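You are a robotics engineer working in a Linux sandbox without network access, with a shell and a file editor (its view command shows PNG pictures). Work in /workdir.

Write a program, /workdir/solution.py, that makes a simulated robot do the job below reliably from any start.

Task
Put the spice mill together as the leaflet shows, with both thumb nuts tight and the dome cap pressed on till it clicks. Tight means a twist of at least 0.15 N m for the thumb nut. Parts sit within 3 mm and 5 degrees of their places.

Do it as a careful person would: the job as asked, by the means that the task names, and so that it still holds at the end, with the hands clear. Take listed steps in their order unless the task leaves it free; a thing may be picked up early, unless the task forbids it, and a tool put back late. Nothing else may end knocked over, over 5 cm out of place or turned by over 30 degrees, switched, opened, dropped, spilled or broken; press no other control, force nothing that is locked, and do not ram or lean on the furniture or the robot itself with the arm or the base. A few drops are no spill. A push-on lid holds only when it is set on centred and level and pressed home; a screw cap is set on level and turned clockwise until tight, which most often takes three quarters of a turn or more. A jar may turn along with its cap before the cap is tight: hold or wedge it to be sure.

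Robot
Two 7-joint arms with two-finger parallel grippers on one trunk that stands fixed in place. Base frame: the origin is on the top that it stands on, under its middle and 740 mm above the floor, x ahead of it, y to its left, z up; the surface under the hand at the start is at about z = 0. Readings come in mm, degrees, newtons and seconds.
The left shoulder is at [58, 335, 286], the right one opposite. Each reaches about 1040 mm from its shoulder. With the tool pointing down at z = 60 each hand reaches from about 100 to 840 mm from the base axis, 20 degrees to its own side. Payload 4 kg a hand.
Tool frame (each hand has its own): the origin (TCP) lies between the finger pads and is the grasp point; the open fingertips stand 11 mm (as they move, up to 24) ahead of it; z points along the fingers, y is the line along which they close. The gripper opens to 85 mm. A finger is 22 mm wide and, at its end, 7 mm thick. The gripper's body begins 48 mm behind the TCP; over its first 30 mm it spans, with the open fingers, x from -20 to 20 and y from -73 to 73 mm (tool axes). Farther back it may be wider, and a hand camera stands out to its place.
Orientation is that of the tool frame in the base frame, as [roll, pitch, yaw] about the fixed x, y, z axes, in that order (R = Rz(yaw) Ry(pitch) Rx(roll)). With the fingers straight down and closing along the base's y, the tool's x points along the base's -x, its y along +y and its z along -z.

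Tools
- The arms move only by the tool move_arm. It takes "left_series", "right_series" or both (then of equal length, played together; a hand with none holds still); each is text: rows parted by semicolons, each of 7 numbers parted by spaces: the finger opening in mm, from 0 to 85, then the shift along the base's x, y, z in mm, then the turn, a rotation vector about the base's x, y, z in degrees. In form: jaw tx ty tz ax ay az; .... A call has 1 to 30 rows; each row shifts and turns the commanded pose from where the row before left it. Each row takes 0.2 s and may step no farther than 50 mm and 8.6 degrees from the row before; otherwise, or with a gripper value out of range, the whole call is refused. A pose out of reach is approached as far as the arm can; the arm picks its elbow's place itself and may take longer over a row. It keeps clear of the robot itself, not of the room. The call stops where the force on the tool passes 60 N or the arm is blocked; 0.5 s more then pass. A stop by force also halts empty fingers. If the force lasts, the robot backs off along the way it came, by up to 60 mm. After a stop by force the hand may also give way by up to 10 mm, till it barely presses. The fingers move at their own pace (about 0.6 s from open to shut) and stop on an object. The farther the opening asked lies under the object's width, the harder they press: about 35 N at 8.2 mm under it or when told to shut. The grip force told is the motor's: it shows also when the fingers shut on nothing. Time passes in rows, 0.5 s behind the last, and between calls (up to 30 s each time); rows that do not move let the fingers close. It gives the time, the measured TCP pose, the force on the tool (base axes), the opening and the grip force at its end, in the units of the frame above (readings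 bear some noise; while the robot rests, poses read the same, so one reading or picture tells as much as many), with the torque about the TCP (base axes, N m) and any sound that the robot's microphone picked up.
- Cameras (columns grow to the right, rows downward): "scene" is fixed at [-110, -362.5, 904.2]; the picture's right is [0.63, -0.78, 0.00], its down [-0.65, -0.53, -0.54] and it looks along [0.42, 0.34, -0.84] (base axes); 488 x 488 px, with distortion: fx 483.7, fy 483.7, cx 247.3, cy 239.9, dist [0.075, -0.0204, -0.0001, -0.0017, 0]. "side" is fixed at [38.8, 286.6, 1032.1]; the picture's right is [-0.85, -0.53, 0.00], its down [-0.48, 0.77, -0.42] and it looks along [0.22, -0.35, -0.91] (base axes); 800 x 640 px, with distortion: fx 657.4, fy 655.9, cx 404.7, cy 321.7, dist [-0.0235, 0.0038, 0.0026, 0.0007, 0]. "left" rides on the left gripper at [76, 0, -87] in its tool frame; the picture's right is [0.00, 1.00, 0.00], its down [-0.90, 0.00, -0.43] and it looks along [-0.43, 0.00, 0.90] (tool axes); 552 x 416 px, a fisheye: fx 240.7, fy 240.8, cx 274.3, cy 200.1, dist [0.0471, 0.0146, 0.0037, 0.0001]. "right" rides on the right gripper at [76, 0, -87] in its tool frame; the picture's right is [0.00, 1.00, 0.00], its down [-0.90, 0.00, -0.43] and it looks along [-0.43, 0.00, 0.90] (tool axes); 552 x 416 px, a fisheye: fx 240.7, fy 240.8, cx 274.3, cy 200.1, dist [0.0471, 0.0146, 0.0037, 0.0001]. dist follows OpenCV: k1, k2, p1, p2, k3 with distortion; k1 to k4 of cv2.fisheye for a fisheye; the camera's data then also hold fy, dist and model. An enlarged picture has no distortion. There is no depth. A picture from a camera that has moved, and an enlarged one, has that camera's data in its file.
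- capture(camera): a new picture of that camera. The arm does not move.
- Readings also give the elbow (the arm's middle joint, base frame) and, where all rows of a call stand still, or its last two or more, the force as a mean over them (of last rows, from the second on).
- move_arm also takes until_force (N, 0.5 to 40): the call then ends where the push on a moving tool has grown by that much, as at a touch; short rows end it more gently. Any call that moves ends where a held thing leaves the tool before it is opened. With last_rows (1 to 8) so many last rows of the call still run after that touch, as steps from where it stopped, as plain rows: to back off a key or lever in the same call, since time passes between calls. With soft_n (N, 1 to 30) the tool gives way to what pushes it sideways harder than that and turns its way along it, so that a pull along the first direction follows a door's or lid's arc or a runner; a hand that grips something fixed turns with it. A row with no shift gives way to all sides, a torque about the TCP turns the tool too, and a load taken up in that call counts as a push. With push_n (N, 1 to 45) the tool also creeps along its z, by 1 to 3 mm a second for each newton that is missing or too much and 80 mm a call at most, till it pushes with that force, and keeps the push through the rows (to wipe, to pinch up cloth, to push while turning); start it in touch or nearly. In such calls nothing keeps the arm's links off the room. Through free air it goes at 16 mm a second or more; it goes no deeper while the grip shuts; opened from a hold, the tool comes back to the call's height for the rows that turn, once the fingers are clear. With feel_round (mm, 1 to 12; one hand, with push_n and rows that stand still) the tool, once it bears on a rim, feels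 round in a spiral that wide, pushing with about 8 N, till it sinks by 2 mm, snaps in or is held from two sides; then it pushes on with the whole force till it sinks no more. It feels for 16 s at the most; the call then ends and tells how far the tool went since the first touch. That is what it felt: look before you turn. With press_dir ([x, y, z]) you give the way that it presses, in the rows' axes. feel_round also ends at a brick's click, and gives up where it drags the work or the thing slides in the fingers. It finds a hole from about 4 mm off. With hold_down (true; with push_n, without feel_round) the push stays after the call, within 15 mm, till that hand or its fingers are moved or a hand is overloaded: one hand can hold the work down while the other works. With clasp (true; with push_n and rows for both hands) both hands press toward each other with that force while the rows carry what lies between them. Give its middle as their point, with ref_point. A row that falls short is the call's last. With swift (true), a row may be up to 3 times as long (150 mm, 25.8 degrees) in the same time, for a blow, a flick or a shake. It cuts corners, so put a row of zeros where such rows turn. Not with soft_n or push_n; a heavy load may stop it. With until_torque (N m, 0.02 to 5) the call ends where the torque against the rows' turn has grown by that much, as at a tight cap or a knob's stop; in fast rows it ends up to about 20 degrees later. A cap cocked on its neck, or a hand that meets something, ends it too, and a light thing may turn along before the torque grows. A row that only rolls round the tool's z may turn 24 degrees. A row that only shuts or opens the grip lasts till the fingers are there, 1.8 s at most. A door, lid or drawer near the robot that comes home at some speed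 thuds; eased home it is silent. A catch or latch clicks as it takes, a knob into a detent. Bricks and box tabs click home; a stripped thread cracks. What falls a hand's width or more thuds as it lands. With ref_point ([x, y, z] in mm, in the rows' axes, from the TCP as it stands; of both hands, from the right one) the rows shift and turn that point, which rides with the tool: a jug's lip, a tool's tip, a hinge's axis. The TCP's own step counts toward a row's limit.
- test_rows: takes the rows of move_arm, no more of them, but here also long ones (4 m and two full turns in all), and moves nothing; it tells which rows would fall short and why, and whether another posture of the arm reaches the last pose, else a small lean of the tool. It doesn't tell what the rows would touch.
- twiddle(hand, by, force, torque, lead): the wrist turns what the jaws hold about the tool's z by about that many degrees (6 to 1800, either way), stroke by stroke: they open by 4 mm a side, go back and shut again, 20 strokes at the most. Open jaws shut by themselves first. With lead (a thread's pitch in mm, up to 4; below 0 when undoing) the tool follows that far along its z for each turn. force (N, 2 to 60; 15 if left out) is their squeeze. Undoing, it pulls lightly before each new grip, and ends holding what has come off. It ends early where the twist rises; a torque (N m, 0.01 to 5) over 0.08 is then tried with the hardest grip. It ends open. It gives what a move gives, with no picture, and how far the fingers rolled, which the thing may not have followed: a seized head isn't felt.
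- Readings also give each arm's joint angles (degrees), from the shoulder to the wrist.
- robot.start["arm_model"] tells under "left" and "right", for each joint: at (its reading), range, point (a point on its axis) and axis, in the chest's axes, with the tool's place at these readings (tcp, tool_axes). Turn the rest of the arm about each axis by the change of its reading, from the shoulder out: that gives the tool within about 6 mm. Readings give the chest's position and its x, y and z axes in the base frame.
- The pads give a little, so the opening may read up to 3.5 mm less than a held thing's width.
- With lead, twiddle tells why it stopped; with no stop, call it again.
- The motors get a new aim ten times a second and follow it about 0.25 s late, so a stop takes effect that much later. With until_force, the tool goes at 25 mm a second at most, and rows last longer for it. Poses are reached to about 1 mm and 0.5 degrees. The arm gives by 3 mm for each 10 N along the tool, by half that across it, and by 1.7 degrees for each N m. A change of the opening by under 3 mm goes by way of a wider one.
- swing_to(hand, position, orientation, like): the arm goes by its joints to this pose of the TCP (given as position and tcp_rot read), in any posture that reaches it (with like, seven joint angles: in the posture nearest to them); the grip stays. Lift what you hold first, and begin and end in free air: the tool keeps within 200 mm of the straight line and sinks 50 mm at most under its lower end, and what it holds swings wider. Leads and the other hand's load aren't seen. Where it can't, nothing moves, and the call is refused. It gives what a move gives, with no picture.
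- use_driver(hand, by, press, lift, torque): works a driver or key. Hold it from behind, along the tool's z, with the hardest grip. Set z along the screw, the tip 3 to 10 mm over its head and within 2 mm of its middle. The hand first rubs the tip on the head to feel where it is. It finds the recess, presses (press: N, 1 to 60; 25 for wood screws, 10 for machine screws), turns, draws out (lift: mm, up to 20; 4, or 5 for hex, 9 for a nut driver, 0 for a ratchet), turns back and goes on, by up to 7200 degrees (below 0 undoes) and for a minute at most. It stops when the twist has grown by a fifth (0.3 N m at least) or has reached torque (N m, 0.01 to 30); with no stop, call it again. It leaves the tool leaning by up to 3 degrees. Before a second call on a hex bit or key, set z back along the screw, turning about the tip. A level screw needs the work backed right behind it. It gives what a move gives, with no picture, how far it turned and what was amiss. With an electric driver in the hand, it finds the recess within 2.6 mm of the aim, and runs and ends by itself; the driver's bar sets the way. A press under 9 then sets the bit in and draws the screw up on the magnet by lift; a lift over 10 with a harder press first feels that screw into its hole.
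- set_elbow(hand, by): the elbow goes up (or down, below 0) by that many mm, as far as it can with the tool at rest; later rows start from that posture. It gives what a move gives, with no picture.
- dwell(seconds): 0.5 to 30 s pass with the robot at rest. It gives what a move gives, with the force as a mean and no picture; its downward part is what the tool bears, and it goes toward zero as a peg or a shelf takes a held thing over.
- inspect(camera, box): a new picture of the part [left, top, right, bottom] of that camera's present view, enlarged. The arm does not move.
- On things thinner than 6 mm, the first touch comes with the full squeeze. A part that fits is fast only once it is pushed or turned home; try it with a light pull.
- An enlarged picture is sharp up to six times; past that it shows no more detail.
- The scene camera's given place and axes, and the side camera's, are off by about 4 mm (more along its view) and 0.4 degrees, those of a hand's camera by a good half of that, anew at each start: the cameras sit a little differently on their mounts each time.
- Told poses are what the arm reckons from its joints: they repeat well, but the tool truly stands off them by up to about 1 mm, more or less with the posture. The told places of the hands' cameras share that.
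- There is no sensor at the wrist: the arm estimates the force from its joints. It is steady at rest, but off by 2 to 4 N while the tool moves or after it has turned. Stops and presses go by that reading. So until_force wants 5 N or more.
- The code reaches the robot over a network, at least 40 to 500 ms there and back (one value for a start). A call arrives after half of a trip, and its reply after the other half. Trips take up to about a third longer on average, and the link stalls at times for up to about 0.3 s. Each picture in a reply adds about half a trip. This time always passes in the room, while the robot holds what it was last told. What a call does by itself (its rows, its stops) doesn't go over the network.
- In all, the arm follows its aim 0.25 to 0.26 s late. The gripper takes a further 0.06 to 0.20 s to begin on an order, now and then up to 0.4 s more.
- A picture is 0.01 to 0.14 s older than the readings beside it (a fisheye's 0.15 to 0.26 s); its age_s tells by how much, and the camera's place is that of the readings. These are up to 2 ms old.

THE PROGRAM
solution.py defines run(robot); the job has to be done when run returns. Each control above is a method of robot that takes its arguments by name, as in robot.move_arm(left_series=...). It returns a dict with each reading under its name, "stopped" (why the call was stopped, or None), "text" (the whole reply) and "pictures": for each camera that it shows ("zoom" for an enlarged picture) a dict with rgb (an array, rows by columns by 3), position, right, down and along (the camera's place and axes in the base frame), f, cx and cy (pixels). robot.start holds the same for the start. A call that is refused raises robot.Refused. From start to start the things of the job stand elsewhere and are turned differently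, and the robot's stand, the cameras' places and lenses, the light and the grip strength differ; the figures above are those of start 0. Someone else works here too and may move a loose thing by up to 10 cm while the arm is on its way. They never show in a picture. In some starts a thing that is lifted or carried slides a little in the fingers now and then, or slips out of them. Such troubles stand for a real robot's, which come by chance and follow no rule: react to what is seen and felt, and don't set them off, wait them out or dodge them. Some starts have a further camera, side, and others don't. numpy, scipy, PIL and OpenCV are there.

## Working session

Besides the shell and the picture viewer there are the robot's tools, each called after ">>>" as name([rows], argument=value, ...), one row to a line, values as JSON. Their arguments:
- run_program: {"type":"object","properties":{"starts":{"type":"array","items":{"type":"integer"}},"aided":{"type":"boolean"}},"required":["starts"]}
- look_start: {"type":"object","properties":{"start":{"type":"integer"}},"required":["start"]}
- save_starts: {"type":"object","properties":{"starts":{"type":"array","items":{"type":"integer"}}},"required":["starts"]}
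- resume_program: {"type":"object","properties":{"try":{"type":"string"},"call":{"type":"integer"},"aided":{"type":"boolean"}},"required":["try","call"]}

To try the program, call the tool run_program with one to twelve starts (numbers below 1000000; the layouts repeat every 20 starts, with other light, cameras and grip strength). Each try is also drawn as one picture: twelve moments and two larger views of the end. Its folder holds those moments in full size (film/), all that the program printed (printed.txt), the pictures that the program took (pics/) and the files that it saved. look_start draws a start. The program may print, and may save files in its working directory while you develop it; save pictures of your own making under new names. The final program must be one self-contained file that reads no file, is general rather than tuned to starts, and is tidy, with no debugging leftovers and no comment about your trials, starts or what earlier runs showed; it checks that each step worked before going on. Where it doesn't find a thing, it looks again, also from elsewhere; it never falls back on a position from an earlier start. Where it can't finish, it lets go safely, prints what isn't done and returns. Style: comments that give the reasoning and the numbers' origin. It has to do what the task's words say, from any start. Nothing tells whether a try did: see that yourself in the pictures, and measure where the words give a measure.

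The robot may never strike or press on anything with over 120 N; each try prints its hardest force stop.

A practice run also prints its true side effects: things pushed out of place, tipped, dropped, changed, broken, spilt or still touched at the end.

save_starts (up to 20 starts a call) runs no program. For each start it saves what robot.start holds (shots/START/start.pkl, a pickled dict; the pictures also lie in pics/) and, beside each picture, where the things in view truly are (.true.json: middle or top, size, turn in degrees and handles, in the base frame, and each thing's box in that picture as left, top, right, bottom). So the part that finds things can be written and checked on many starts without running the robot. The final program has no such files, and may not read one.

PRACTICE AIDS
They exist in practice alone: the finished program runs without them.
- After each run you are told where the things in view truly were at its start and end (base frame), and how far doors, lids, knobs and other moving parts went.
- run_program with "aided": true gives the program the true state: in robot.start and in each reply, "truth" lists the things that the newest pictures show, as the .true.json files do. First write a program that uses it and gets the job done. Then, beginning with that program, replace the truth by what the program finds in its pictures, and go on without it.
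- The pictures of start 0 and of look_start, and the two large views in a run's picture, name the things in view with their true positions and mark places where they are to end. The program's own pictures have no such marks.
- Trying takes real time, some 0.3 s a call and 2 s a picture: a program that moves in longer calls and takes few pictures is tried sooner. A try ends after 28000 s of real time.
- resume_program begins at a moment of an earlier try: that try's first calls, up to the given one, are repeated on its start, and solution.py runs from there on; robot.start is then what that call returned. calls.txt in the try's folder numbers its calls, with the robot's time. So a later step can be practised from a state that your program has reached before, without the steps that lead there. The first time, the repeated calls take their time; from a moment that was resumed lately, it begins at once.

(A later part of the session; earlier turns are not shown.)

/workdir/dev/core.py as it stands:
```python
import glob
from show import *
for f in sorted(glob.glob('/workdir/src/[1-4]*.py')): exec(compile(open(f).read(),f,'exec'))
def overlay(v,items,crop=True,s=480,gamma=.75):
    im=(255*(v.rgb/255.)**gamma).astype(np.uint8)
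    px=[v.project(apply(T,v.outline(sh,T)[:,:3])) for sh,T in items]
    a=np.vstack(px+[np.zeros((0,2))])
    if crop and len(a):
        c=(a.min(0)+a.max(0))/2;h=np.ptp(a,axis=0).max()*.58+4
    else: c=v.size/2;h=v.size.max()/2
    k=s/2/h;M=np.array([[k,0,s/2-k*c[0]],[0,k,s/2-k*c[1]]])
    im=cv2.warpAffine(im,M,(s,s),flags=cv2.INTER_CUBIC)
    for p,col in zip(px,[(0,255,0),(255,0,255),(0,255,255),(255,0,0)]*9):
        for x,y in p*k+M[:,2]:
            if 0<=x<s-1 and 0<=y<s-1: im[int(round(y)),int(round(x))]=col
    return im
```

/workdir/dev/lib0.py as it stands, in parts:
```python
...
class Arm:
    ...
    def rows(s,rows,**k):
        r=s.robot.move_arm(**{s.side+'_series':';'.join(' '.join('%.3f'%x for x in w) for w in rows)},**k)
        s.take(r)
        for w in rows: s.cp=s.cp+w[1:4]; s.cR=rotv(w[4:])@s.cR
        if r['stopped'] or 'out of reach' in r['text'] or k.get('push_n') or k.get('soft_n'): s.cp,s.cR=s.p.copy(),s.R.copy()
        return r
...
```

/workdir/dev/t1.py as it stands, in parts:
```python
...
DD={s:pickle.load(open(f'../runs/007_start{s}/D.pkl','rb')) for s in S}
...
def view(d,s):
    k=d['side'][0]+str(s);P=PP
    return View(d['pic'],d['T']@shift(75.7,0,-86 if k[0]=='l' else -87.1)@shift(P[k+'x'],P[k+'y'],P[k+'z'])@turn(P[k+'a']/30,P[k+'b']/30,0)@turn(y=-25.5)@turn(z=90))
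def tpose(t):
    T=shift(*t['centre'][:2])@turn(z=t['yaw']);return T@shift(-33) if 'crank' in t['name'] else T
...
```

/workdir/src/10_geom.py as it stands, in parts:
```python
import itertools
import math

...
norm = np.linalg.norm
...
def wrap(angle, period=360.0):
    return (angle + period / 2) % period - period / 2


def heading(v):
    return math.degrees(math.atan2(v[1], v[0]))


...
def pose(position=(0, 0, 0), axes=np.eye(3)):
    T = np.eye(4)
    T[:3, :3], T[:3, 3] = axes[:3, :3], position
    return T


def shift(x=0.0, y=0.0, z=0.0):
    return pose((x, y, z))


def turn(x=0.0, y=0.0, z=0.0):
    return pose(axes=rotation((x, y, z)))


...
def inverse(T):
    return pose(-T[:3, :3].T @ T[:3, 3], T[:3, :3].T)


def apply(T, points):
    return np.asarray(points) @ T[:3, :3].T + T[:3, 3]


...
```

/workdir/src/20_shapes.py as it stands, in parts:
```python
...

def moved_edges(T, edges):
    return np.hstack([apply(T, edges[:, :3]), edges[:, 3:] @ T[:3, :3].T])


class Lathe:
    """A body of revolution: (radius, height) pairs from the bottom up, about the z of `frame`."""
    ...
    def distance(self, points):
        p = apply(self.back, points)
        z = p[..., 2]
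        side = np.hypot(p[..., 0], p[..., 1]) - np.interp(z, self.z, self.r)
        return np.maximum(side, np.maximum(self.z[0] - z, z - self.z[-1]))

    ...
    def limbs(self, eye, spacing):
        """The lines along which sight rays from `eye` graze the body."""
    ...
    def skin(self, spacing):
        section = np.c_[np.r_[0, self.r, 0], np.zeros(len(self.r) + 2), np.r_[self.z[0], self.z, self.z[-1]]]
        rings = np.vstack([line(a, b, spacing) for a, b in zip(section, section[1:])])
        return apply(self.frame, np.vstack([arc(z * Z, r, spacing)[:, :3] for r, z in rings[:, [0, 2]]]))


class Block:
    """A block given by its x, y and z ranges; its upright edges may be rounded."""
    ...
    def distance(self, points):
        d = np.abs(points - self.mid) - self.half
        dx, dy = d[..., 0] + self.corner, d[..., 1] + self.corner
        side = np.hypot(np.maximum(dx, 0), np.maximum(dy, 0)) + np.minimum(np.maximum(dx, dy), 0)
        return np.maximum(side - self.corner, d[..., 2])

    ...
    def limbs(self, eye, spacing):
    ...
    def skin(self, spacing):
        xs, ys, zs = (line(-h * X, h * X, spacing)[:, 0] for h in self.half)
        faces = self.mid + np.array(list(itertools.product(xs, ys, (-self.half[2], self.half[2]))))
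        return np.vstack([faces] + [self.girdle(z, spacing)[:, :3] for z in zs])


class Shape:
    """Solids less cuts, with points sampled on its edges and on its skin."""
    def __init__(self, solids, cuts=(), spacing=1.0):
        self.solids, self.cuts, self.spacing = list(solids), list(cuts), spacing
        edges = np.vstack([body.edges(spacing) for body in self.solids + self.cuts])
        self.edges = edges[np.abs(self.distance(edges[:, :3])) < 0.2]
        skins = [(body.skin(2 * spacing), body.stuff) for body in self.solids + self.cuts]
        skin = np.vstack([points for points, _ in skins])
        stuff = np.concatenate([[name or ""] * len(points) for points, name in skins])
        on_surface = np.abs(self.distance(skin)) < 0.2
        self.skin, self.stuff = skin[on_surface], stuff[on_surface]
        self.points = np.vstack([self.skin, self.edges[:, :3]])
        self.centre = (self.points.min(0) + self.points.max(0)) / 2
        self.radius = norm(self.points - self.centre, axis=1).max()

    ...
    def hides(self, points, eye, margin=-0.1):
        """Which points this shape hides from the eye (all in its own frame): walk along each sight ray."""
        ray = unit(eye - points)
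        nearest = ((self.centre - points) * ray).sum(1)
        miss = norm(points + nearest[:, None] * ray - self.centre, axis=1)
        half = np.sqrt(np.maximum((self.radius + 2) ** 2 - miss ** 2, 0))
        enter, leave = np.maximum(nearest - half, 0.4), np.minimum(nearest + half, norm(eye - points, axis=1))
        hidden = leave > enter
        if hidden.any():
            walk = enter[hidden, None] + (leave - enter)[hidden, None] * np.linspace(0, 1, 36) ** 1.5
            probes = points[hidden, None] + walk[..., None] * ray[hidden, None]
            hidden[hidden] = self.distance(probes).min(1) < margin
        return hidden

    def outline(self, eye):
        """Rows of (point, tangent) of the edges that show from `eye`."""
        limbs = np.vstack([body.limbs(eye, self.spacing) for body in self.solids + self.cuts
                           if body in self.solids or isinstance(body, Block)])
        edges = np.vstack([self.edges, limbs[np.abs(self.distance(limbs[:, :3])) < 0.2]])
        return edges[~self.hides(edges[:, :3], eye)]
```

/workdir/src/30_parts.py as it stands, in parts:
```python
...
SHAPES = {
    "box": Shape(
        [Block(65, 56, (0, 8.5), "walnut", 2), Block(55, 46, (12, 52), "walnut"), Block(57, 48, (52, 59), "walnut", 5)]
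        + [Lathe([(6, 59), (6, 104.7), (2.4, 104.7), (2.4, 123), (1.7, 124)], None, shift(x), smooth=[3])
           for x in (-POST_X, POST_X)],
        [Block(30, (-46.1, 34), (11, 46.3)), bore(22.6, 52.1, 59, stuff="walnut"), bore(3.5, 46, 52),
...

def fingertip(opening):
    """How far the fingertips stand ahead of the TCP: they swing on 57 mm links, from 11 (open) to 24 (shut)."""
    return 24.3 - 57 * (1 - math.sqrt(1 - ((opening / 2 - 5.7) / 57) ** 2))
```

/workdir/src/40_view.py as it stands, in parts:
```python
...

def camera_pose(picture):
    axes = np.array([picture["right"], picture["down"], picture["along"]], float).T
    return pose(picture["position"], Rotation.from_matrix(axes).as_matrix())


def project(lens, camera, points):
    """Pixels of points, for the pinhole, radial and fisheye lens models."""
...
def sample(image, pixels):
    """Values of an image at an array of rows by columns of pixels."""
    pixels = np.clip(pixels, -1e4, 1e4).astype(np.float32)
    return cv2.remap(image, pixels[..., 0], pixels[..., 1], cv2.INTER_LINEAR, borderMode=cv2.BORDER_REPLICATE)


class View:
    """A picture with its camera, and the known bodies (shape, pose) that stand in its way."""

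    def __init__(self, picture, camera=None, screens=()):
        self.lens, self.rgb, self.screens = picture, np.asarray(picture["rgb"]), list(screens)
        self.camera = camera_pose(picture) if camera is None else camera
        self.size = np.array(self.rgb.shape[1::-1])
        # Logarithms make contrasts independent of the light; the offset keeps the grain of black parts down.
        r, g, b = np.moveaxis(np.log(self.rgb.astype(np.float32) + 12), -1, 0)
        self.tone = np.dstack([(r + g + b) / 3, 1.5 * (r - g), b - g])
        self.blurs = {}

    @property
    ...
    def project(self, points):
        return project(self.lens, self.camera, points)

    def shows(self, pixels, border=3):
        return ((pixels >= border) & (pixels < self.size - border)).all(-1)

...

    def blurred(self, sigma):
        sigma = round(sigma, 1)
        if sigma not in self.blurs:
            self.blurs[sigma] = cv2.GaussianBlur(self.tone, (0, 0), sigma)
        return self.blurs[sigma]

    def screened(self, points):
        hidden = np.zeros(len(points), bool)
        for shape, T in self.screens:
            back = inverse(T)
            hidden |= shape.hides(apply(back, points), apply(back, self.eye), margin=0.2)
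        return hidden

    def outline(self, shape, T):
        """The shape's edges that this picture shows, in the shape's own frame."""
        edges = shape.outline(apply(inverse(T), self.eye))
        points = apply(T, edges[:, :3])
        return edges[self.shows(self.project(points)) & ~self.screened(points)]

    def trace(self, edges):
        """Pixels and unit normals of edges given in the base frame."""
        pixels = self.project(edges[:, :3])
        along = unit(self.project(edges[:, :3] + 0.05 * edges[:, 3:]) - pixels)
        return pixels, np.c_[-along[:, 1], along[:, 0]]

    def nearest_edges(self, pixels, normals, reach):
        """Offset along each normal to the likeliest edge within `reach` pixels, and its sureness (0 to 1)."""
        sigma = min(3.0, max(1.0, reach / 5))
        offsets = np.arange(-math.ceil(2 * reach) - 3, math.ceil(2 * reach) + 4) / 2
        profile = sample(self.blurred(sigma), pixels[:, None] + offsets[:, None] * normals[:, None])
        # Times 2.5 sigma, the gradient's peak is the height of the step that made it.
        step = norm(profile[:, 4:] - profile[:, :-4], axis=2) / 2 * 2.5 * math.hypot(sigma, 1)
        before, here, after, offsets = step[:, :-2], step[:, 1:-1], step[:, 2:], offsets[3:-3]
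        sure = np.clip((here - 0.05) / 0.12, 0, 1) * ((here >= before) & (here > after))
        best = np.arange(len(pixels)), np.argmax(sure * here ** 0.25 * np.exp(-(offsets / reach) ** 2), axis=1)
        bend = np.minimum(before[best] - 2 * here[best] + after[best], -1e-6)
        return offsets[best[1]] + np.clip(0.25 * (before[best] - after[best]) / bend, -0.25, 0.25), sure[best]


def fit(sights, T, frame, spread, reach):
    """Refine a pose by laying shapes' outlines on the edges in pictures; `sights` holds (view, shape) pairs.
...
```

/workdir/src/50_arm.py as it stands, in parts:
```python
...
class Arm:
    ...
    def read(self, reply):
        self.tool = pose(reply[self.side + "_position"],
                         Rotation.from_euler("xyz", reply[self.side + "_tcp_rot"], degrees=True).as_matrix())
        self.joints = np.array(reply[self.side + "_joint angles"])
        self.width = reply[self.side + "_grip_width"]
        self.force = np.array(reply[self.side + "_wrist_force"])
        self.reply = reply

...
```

View /tmp/m.png

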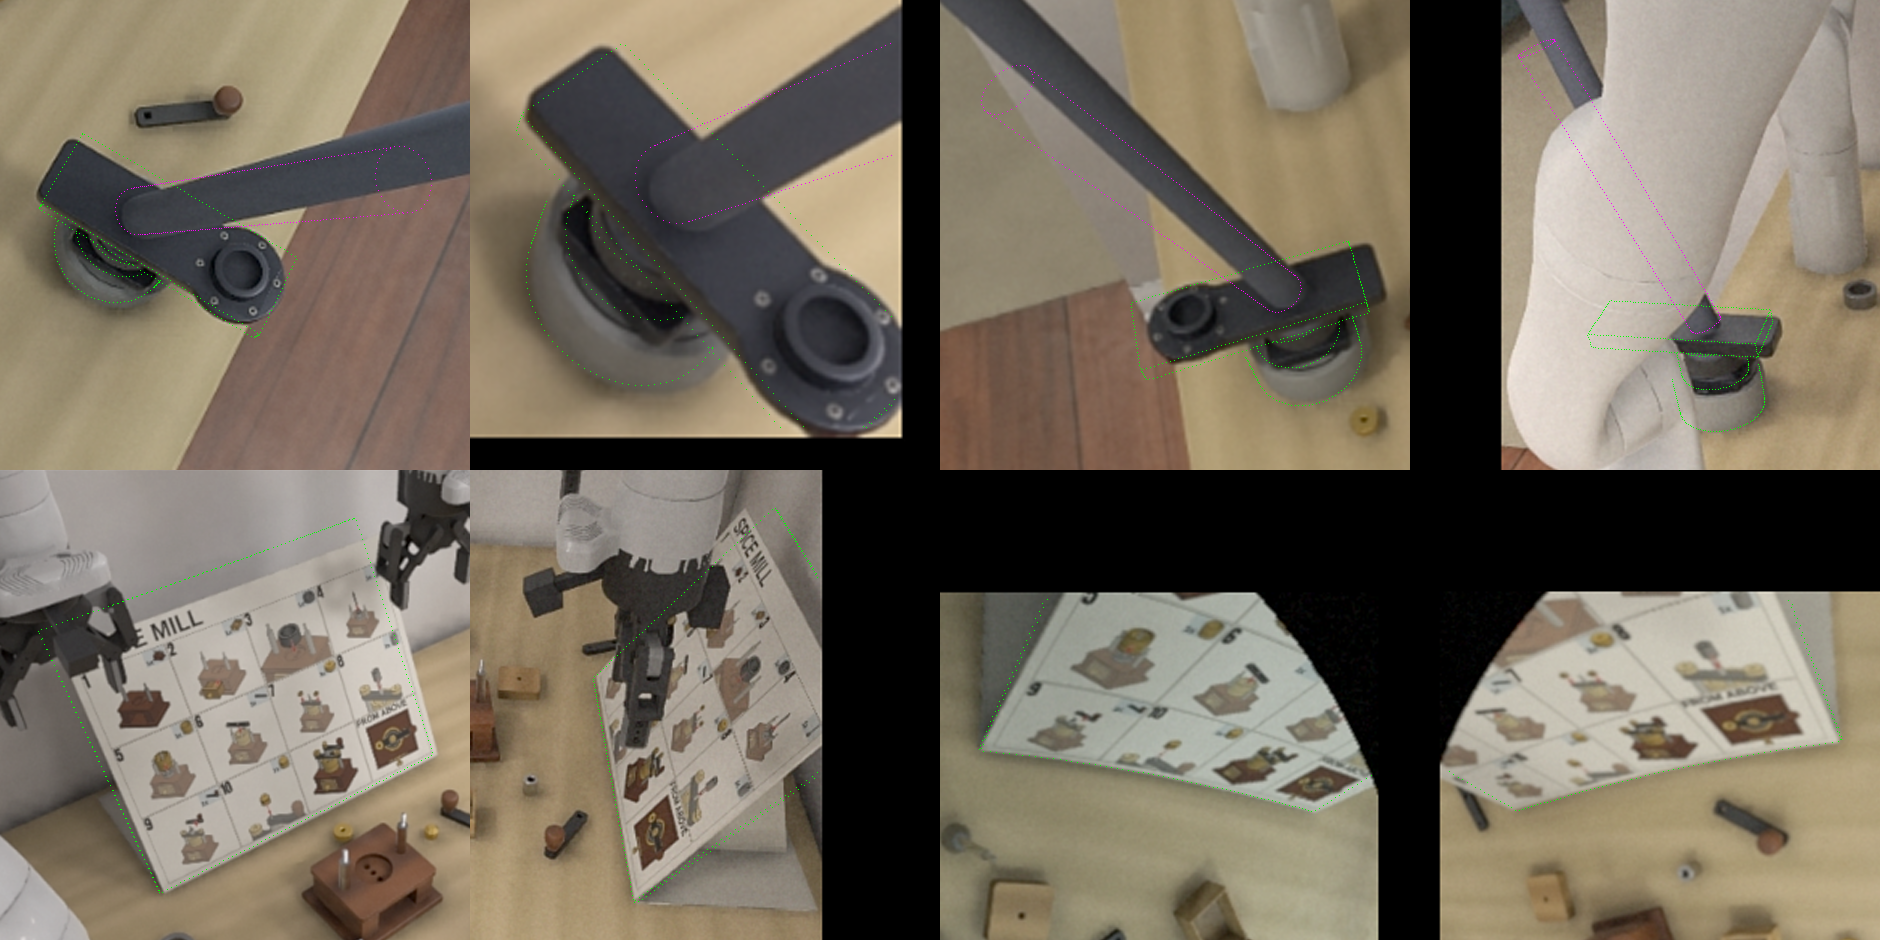

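```bash
cd /workdir; python3 - <<'E'
s=open('src/10_geom.py').read()
s=s.replace("import itertools\n","import functools\nimport itertools\n")
open('src/10_geom.py','w').write(s)
s=open('src/20_shapes.py').read()
s=s.replace("""        self.points = np.vstack([self.skin, self.edges[:, :3]])
""","""        self.points = np.vstack([self.skin, self.edges[:, :3]])
        self.lumps = [points for points, _ in skins[:len(self.solids)]]
""")
s=s.replace('''    def outline(self, eye):
''','''    def outline(self, eye, most=900):
''')
s=s.replace("edges = np.vstack([self.edges, limbs[np.abs(self.distance(limbs[:, :3])) < 0.2]])","edges = thinned(np.vstack([self.edges, limbs[np.abs(self.distance(limbs[:, :3])) < 0.2]]), most)")
s=s.replace('''def moved_edges(''','''def thinned(rows, most):
    return rows[np.linspace(0, len(rows) - 1, min(most, len(rows))).astype(int)]


def moved_edges(''')
open('src/20_shapes.py','w').write(s)
s=open('src/30_parts.py').read()
s=s[:s.index('\n\ndef fingertip')]
s+='''
# The ways in which a part can lie on the table, as turns from upright, nearest to upright first.
RESTS = {
    "drawer": [(-90, 0, 0), (0, 90, 0), (0, -90, 0), (183, 0, 0)],
    "ring": [(90, 0, 0)],
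    "spindle": [(96.5, 0, 0)],
    "hopper": [(90, 0, 0), (180, 0, 0)],
    "bridge": [(90, 0, 0)],
    "nut": [(90, 0, 0), (180, 0, 0)],
    "collar": [(90, 0, 0)],
    "crank": [(82, 0, 0), (-82, 0, 0)],
    "cap": [(90, 0, 0), (125, 0, 0), (180, 0, 0)],
}
# The least turn about its own z after which a part looks the same; 0 for round ones.
PERIOD = {"box": 360, "drawer": 360, "crank": 360, "bridge": 180, "holder": 90}
ALIKE_UPSIDE_DOWN = ("ring", "bridge", "collar")

# The trunk with its leaning mast and the arms' columns; the leaflet, an A3 board that leans back at 62 degrees.
TRUNK = Shape([Lathe([(47, 0), (47, 50), (36, 50), (36, 90)]), Block((-112, 72), 30, (90, 112)),
               Lathe([(19, 0), (19, 350)], None, shift(z=112) @ turn(y=-14))], spacing=5)
COLUMN = Shape([Lathe([(48, 0), (48, 330)])], spacing=7)
LEAFLET = Shape([Block((0, 297), 210, (-3, 0))], spacing=6)
LEAFLET_LEAN = shift(z=3) @ turn(y=-62)


def resting(name, lean=(0, 0, 0)):
    """The pose of a part that lies on the table, turned by `lean`, with its middle over the origin."""
    points = apply(turn(*lean), SHAPES[name].points)
    middle = apply(turn(*lean), SHAPES[name].centre)
    return shift(-middle[0], -middle[1], -points[:, 2].min()) @ turn(*lean)


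def fingertip(opening):
    """How far the fingertips stand ahead of the TCP: they swing on 57 mm links, from 11 (open) to 24 (shut)."""
    return 24.3 - 57 * (1 - math.sqrt(1 - ((opening / 2 - 5.7) / 57) ** 2))


@functools.lru_cache(None)
def hand_shape(opening):
    """The gripper, its camera and the arm's last link, in the tool frame."""
    tip, half = fingertip(opening), opening / 2
    solids = [Block(25, 42, (-105, -48)), Block((-52, -25), 17, (-118, -80)), Block((35, 100), 14, (-143, -80)),
              Block((35, 80), 46, (-170, -143)), Lathe([(50, -350), (46, -143), (38, -143), (38, -100)])]
    for side in (1, -1):
        solids += [Block(x, (side * half, side * y), z) for x, y, z in (
            (11, half + 7.5, (tip - 37.5, tip)), (8, half + 13.5, (tip - 45, tip - 6.5)),
            (20, half + 33, (tip - 60, tip - 37.5)), (20, max(half + 33, 64), (-100, tip - 56)))]
    return Shape(solids, spacing=5)


'''
open('src/30_parts.py','w').write(s)

s=open('src/40_view.py').read()
s=s.replace('''def camera_pose(''','''# Mean and spread of each material's tone (see View) less the table's, over parts in many pictures.
TONES = {
    "table": ((-0.1, 0, 0), (0.3, 0.035, 0.04)),
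    "beech": ((-0.4, 0.14, -0.08), (0.4, 0.05, 0.06)),
    "black": ((-0.85, -0.14, 0.21), (0.35, 0.07, 0.08)),
    "brass": ((-0.4, 0.15, -0.38), (0.5, 0.09, 0.13)),
    "steel": ((-0.4, -0.06, 0.12), (0.5, 0.08, 0.11)),
    "walnut": ((-0.65, 0.31, 0.04), (0.4, 0.1, 0.06)),
}


def camera_pose(''')
s=s.replace('''    def __init__(self, picture, camera=None, screens=()):
        self.lens, self.rgb, self.screens = picture, np.asarray(picture["rgb"]), list(screens)''','''    def __init__(self, picture, camera=None, screens=(), table_tone=None):
        self.lens, self.rgb, self.screens = picture, np.asarray(picture["rgb"]), list(screens)
        self.table_tone = table_tone''')
s=s.replace("        self.blurs = {}\n","        self.blurred, self.likeness = functools.lru_cache(None)(self.blurred), functools.lru_cache(None)(self.likeness)\n")
a=s.index("    def blurred(");b=s.index("    def screened")
s=s[:a]+'''    def blurred(self, sigma):
        return cv2.GaussianBlur(self.tone, (0, 0), sigma)

    def likeness(self, stuff):
        """For each pixel, the chance that it shows this material and not the table or anything else."""
        def density(name):
            mean, spread = np.float32(TONES[name])
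            return np.exp(-0.5 * (((self.blurred(1.2) - self.table_tone - mean) / spread) ** 2).sum(-1))
        own = density(stuff)
        return own / (own + 0.02 + (0 if stuff == "table" else 3 * density("table")))

    def grain(self, sigma):
        """Cosine and sine of twice the direction across the edge at each pixel; near zero where there is none."""
        dx, dy = (cv2.Sobel(self.blurred(sigma), -1, *order, scale=2.5 * sigma / 8) for order in ((1, 0), (0, 1)))
        field = np.dstack([(dx * dx - dy * dy).sum(-1), (2 * dx * dy).sum(-1)])
        return field / (norm(field, axis=-1, keepdims=True) + 0.15 ** 2)

    def covered(self):
        """The pixels that the known bodies cover, with a fringe for their shadows."""
        mask = np.zeros(self.rgb.shape[:2], np.uint8)
        for shape, T in self.screens:
            for lump in shape.lumps:
                points = apply(T, lump)
                ahead = points[apply(inverse(self.camera), points)[:, 2] > 0]
                if len(ahead):
                    cv2.fillConvexPoly(mask, cv2.convexHull(self.project(ahead).round().astype(np.int32)), 1)
        return cv2.dilate(mask, np.ones((7, 7))) > 0

'''+s[b:]
s=s.replace('''    def outline(self, shape, T):''','''    def outline(self, shape, T, most=900):''').replace("edges = shape.outline(apply(inverse(T), self.eye))","edges = shape.outline(apply(inverse(T), self.eye), most)")
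s=s.replace("sigma = min(3.0, max(1.0, reach / 5))","sigma = min(3, max(1, round(reach / 5)))")
s=s.replace('''    def trace(self''','''    def faces(self, shape, T, most):
        """Points of the shape's skin that face this camera, in the base frame, and their materials."""
        some = thinned(np.flatnonzero(shape.stuff != ""), most)
        some = some[~shape.hides(shape.skin[some], apply(inverse(T), self.eye))]
        return apply(T, shape.skin[some]), shape.stuff[some]

    def colour_match(self, pixels, stuffs):
        """For each row of pixels, how well they show the materials that they should."""
        return sum(sample(self.likeness(stuff), pixels[:, stuffs == stuff]).sum(1)
                   for stuff in set(stuffs)) / max(len(stuffs), 1) + np.zeros(len(pixels))

    def trace(self''')
s+='''def search(view, shape, poses, reach):
    """Slide each pose over the level by up to `reach` mm; the best matches of edges and colour, best first."""
    blur = max(0.7, shape.radius / 20)
    steps = np.arange(-reach, reach + 1, 1.4 * blur)
    slides = np.float32(list(itertools.product(steps, steps)))
    grain = view.grain(round(max(1.0, blur * view.scale(apply(poses[0], shape.centre))), 1))

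    def slid(points):
        pixels = view.project(points)
        slopes = np.float32([view.project(points + axis) - pixels for axis in (X, Y)])
        return np.float32(pixels) + np.tensordot(slides, slopes, 1)

    matches = []
    for T in poses:
        edges = moved_edges(T, shape.outline(apply(inverse(T), view.eye), 160))
        nx, ny = view.trace(edges)[1].T
        field = sample(grain, slid(edges[:, :3]))
        score = field.reshape(len(slides), -1) @ np.float32(np.c_[nx * nx - ny * ny, 2 * nx * ny]).ravel() / len(edges)
        best = np.argsort(-score)[:30]
        points, stuffs = view.faces(shape, T, 80)
        score = score[best] + 0.4 * view.colour_match(slid(points)[best], stuffs)
        matches.append((score.max(), shift(*slides[best[score.argmax()]]) @ T))
    return sorted(matches, key=lambda match: -match[0])


def likelihood(view, shape, T):
    """How surely (0 to 1) the picture shows the shape at that pose: fine edges in place, and the right colours."""
    edges = moved_edges(T, view.outline(shape, T, 400))
    points, stuffs = view.faces(shape, T, 200)
    seen = view.shows(view.project(points)) & ~view.screened(points)
    if len(edges) < 30 or seen.mean() < 0.4:
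        return 0.0
    pixels, normals = view.trace(edges)
    scale = view.scale(apply(T, shape.centre))
    field = sample(view.grain(round(max(1.5, scale * (0.3 + shape.radius / 150)), 1)), pixels[None])[0]
    nx, ny = normals.T
    edge_match = np.mean(field[:, 0] * (nx * nx - ny * ny) + field[:, 1] * 2 * nx * ny)
    return edge_match, view.colour_match(view.project(points[seen])[None], stuffs[seen])[0]


def recognise(view, name, leans, spot, reach):
    """The likeliest pose of a part that lies within `reach` of the spot in one of the given ways."""
    shape, found = SHAPES[name], []
    for lean in leans:
        period = PERIOD.get(name, 0) if lean[0] % 180 == lean[1] == 0 else 360
        poses = [pose(spot) @ turn(z=yaw) @ resting(name, lean) for yaw in range(0, period or 1, 10)]
        play = [0.7, 3, 3] if any(lean) else [0, 0, 0]
        for _, T in search(view, shape, poses, reach)[:3]:
            T = fit([(view, shape)], T, pose(apply(T, shape.centre)), [9, 9, *play, 9 * bool(period)], 1 + shape.radius / 12)[0]
            found.append((likelihood(view, shape, T), T))
    return found


'''
open('src/40_view.py','w').write(s)
E
cd dev; cat > t3.py <<'E'
from t1 import *
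import sys
rng=np.random.default_rng(0);tt={}
for s in map(int,sys.argv[1:]):
    for d in DD[s]['D']:
        if d['name']=='survey': tab=np.median(View(d['pic']).tone[40:200,180:380].reshape(-1,3),0)
        if d['name'] in SHAPES:
            v=view(d,s);v.table_tone=tab;v.screens=[(hand_shape(0),d['T'])];res=[]
            c=np.r_[np.array(d['truth']['centre'][:2])+rng.uniform(-10,10,2),0]
            for n in SHAPES:
                for lean in [(0,0,0)]+RESTS.get(n,[]):
                    if (n in('box','drawer','crank','bridge') and any(lean)) or (n=='box' and d['name']not in('box','drawer')):continue
                    t0=time.time();f=[(l,T) for l,T in recognise(v,n,[lean],c,20) if l];tt.setdefault(n,[]).append(time.time()-t0)
                    if f: l,T=max(f,key=lambda a:a[0][0]*a[0][1]**.5);res.append((l[0]*l[1]**.5,n+('%d'%lean[0] if lean[0] else ''),*l,T))
            res.sort(key=lambda r:-r[0]);T=res[0][-1]
            print(s,d['name'].ljust(8),'err %.1f %4.0f'%(norm((T-tpose(d['truth']))[:2,3]),wrap(heading(T[:3,0])-d['truth']['yaw'],PERIOD.get(d['name'],.1))),' | '.join('%s %.2f %.2f'%r[1:4] for r in res[:3]))
print({k:round(np.mean(v),2) for k,v in tt.items()})
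E
export OMP_NUM_THREADS=1 OPENBLAS_NUM_THREADS=1; time (python3 t3.py 0 4 > /tmp/a & python3 t3.py 8 17 > /tmp/b; wait); cat /tmp/a /tmp/b
```

```text
Traceback (most recent call last):
  File "/workdir/dev/t3.py", line 15, in <module>
    res.sort(key=lambda r:-r[0]);T=res[0][-1]
                                   ~~~^^^
IndexError: list index out of range
Traceback (most recent call last):
  File "/workdir/dev/t3.py", line 15, in <module>
    res.sort(key=lambda r:-r[0]);T=res[0][-1]
                                   ~~~^^^
IndexError: list index out of range

real	0m2.576s
user	0m4.412s
sys	0m0.599s
```

```bash
cd /workdir; python3 - <<'E'
s=open('src/20_shapes.py').read()
s=s.replace("""        enter, leave = np.maximum(nearest - half, 0.4), np.minimum(nearest + half, norm(eye - points, axis=1))
""","""        enter = np.maximum(nearest - half, 0.4)
        leave = np.minimum(nearest + half, norm(eye - points, axis=1) - 25)  # short of the camera's own housing
""")
open('src/20_shapes.py','w').write(s)
s=open('src/40_view.py').read()
s=s.replace("points)[:, 2] > 0]","points)[:, 2] > 20]")
open('src/40_view.py','w').write(s)
E
cd dev; export OMP_NUM_THREADS=1 OPENBLAS_NUM_THREADS=1; time (python3 t3.py 0 4 > /tmp/a & python3 t3.py 8 17 > /tmp/b; wait); cat /tmp/a /tmp/b
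```

```text
0 ring     err 1.1   -0 ring 0.74 0.74 | ring90 0.47 0.59 | collar90 0.34 0.85
0 spindle  err 0.5    0 spindle 0.55 0.63 | collar90 0.21 0.61 | spindle96 0.19 0.68
0 holder   err 1.0   -0 holder 0.61 0.94 | cap180 0.28 0.71 | hopper90 0.31 0.44
0 box      err 0.5   -0 box 0.74 0.93 | hopper90 0.60 0.03 | spindle96 0.14 0.37
0 hopper   err 0.6    0 hopper 0.80 0.63 | nut90 0.43 0.74 | hopper180 0.37 0.66
0 bridge   err 0.4   -0 bridge 0.80 0.81 | collar90 0.33 0.78 | collar 0.27 0.74
0 collar   err 0.8    0 collar 0.62 0.42 | collar90 0.38 0.46 | spindle 0.11 0.28
0 nut      err 0.6   -0 nut 0.78 0.90 | nut180 0.54 0.89 | cap180 0.39 0.90
0 cap      err 3.4    0 cap180 0.77 0.92 | cap 0.72 0.94 | cap125 0.65 0.93
0 drawer   err 1.2    0 drawer 0.50 0.88 | nut90 0.46 0.78 | hopper90 0.46 0.76
8 spindle  err 0.3   -0 spindle 0.57 0.70 | collar90 0.29 0.61 | ring90 0.38 0.35
8 bridge   err 0.1   -0 bridge 0.86 0.82 | ring90 0.50 0.83 | collar90 0.44 0.76
8 holder   err 0.3   -0 holder 0.62 0.90 | hopper90 0.33 0.48 | cap180 0.28 0.62
8 ring     err 1.6   -0 ring 0.70 0.67 | collar90 0.40 0.84 | ring90 0.31 0.70
8 hopper   err 1.6    0 hopper 0.77 0.63 | nut90 0.37 0.72 | hopper180 0.39 0.61
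8 crank    err 1.4    0 crank 0.59 0.78 | collar90 0.47 0.60 | nut 0.62 0.19
8 box      err 1.9  180 box 0.66 0.79 | hopper90 0.32 0.19 | crank 0.19 0.34
8 collar   err 1.4   -0 collar 0.55 0.47 | collar90 0.31 0.47 | spindle 0.10 0.36
8 nut      err 1.3   -0 nut 0.72 0.91 | nut180 0.53 0.90 | cap180 0.40 0.91
8 cap      err 0.8   -0 cap 0.75 0.93 | cap180 0.75 0.91 | cap125 0.65 0.93
8 drawer   err 0.9   -0 drawer 0.53 0.87 | cap125 0.32 0.75 | nut90 0.34 0.66
8 nut      err 0.3   -0 nut 0.81 0.88 | nut180 0.59 0.89 | cap180 0.41 0.92
17 crank    err 0.2    0 crank 0.63 0.87 | collar90 0.58 0.66 | collar 0.42 0.76
17 holder   err 0.3   -0 holder 0.64 0.89 | hopper90 0.36 0.45 | collar90 0.38 0.35
17 box      err 1.0   -0 box 0.72 0.90 | holder 0.37 0.12 | hopper90 0.51 0.04
17 spindle  err 0.7    0 spindle 0.48 0.66 | ring90 0.24 0.42 | collar90 0.20 0.63
17 hopper   err 0.5    0 hopper 0.88 0.47 | cap125 0.36 0.53 | hopper90 0.33 0.64
17 bridge   err 0.6   -1 bridge 0.90 0.82 | crank 0.38 0.51 | collar 0.30 0.74
17 ring     err 1.2   -0 ring 0.70 0.76 | collar90 0.33 0.78 | ring90 0.35 0.63
17 nut      err 0.4   -0 nut 0.75 0.89 | nut180 0.52 0.89 | cap125 0.45 0.91
17 cap      err 2.0    0 cap180 0.77 0.91 | cap 0.75 0.94 | cap125 0.66 0.93
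17 drawer   err 1.3    1 drawer 0.49 0.74 | hopper90 0.51 0.57 | cap90 0.47 0.66
17 collar   err 0.6    0 collar 0.62 0.42 | collar90 0.20 0.45 | ring90 0.10 0.32
17 nut      err 0.8   -0 nut 0.83 0.89 | nut180 0.54 0.89 | cap125 0.45 0.90
{'drawer': np.float64(0.41), 'ring': np.float64(0.19), 'spindle': np.float64(0.21), 'hopper': np.float64(0.14), 'bridge': np.float64(0.27), 'nut': np.float64(0.14), 'collar': np.float64(0.17), 'crank': np.float64(0.33), 'cap': np.float64(0.16), 'holder': np.float64(0.19), 'box': np.float64(0.49)}Traceback (most recent call last):
  File "/workdir/dev/t3.py", line 15, in <module>
    res.sort(key=lambda r:-r[0]);T=res[0][-1]
                                   ~~~^^^
IndexError: list index out of range

real	1m33.953s
user	2m5.350s
sys	0m11.572s
```

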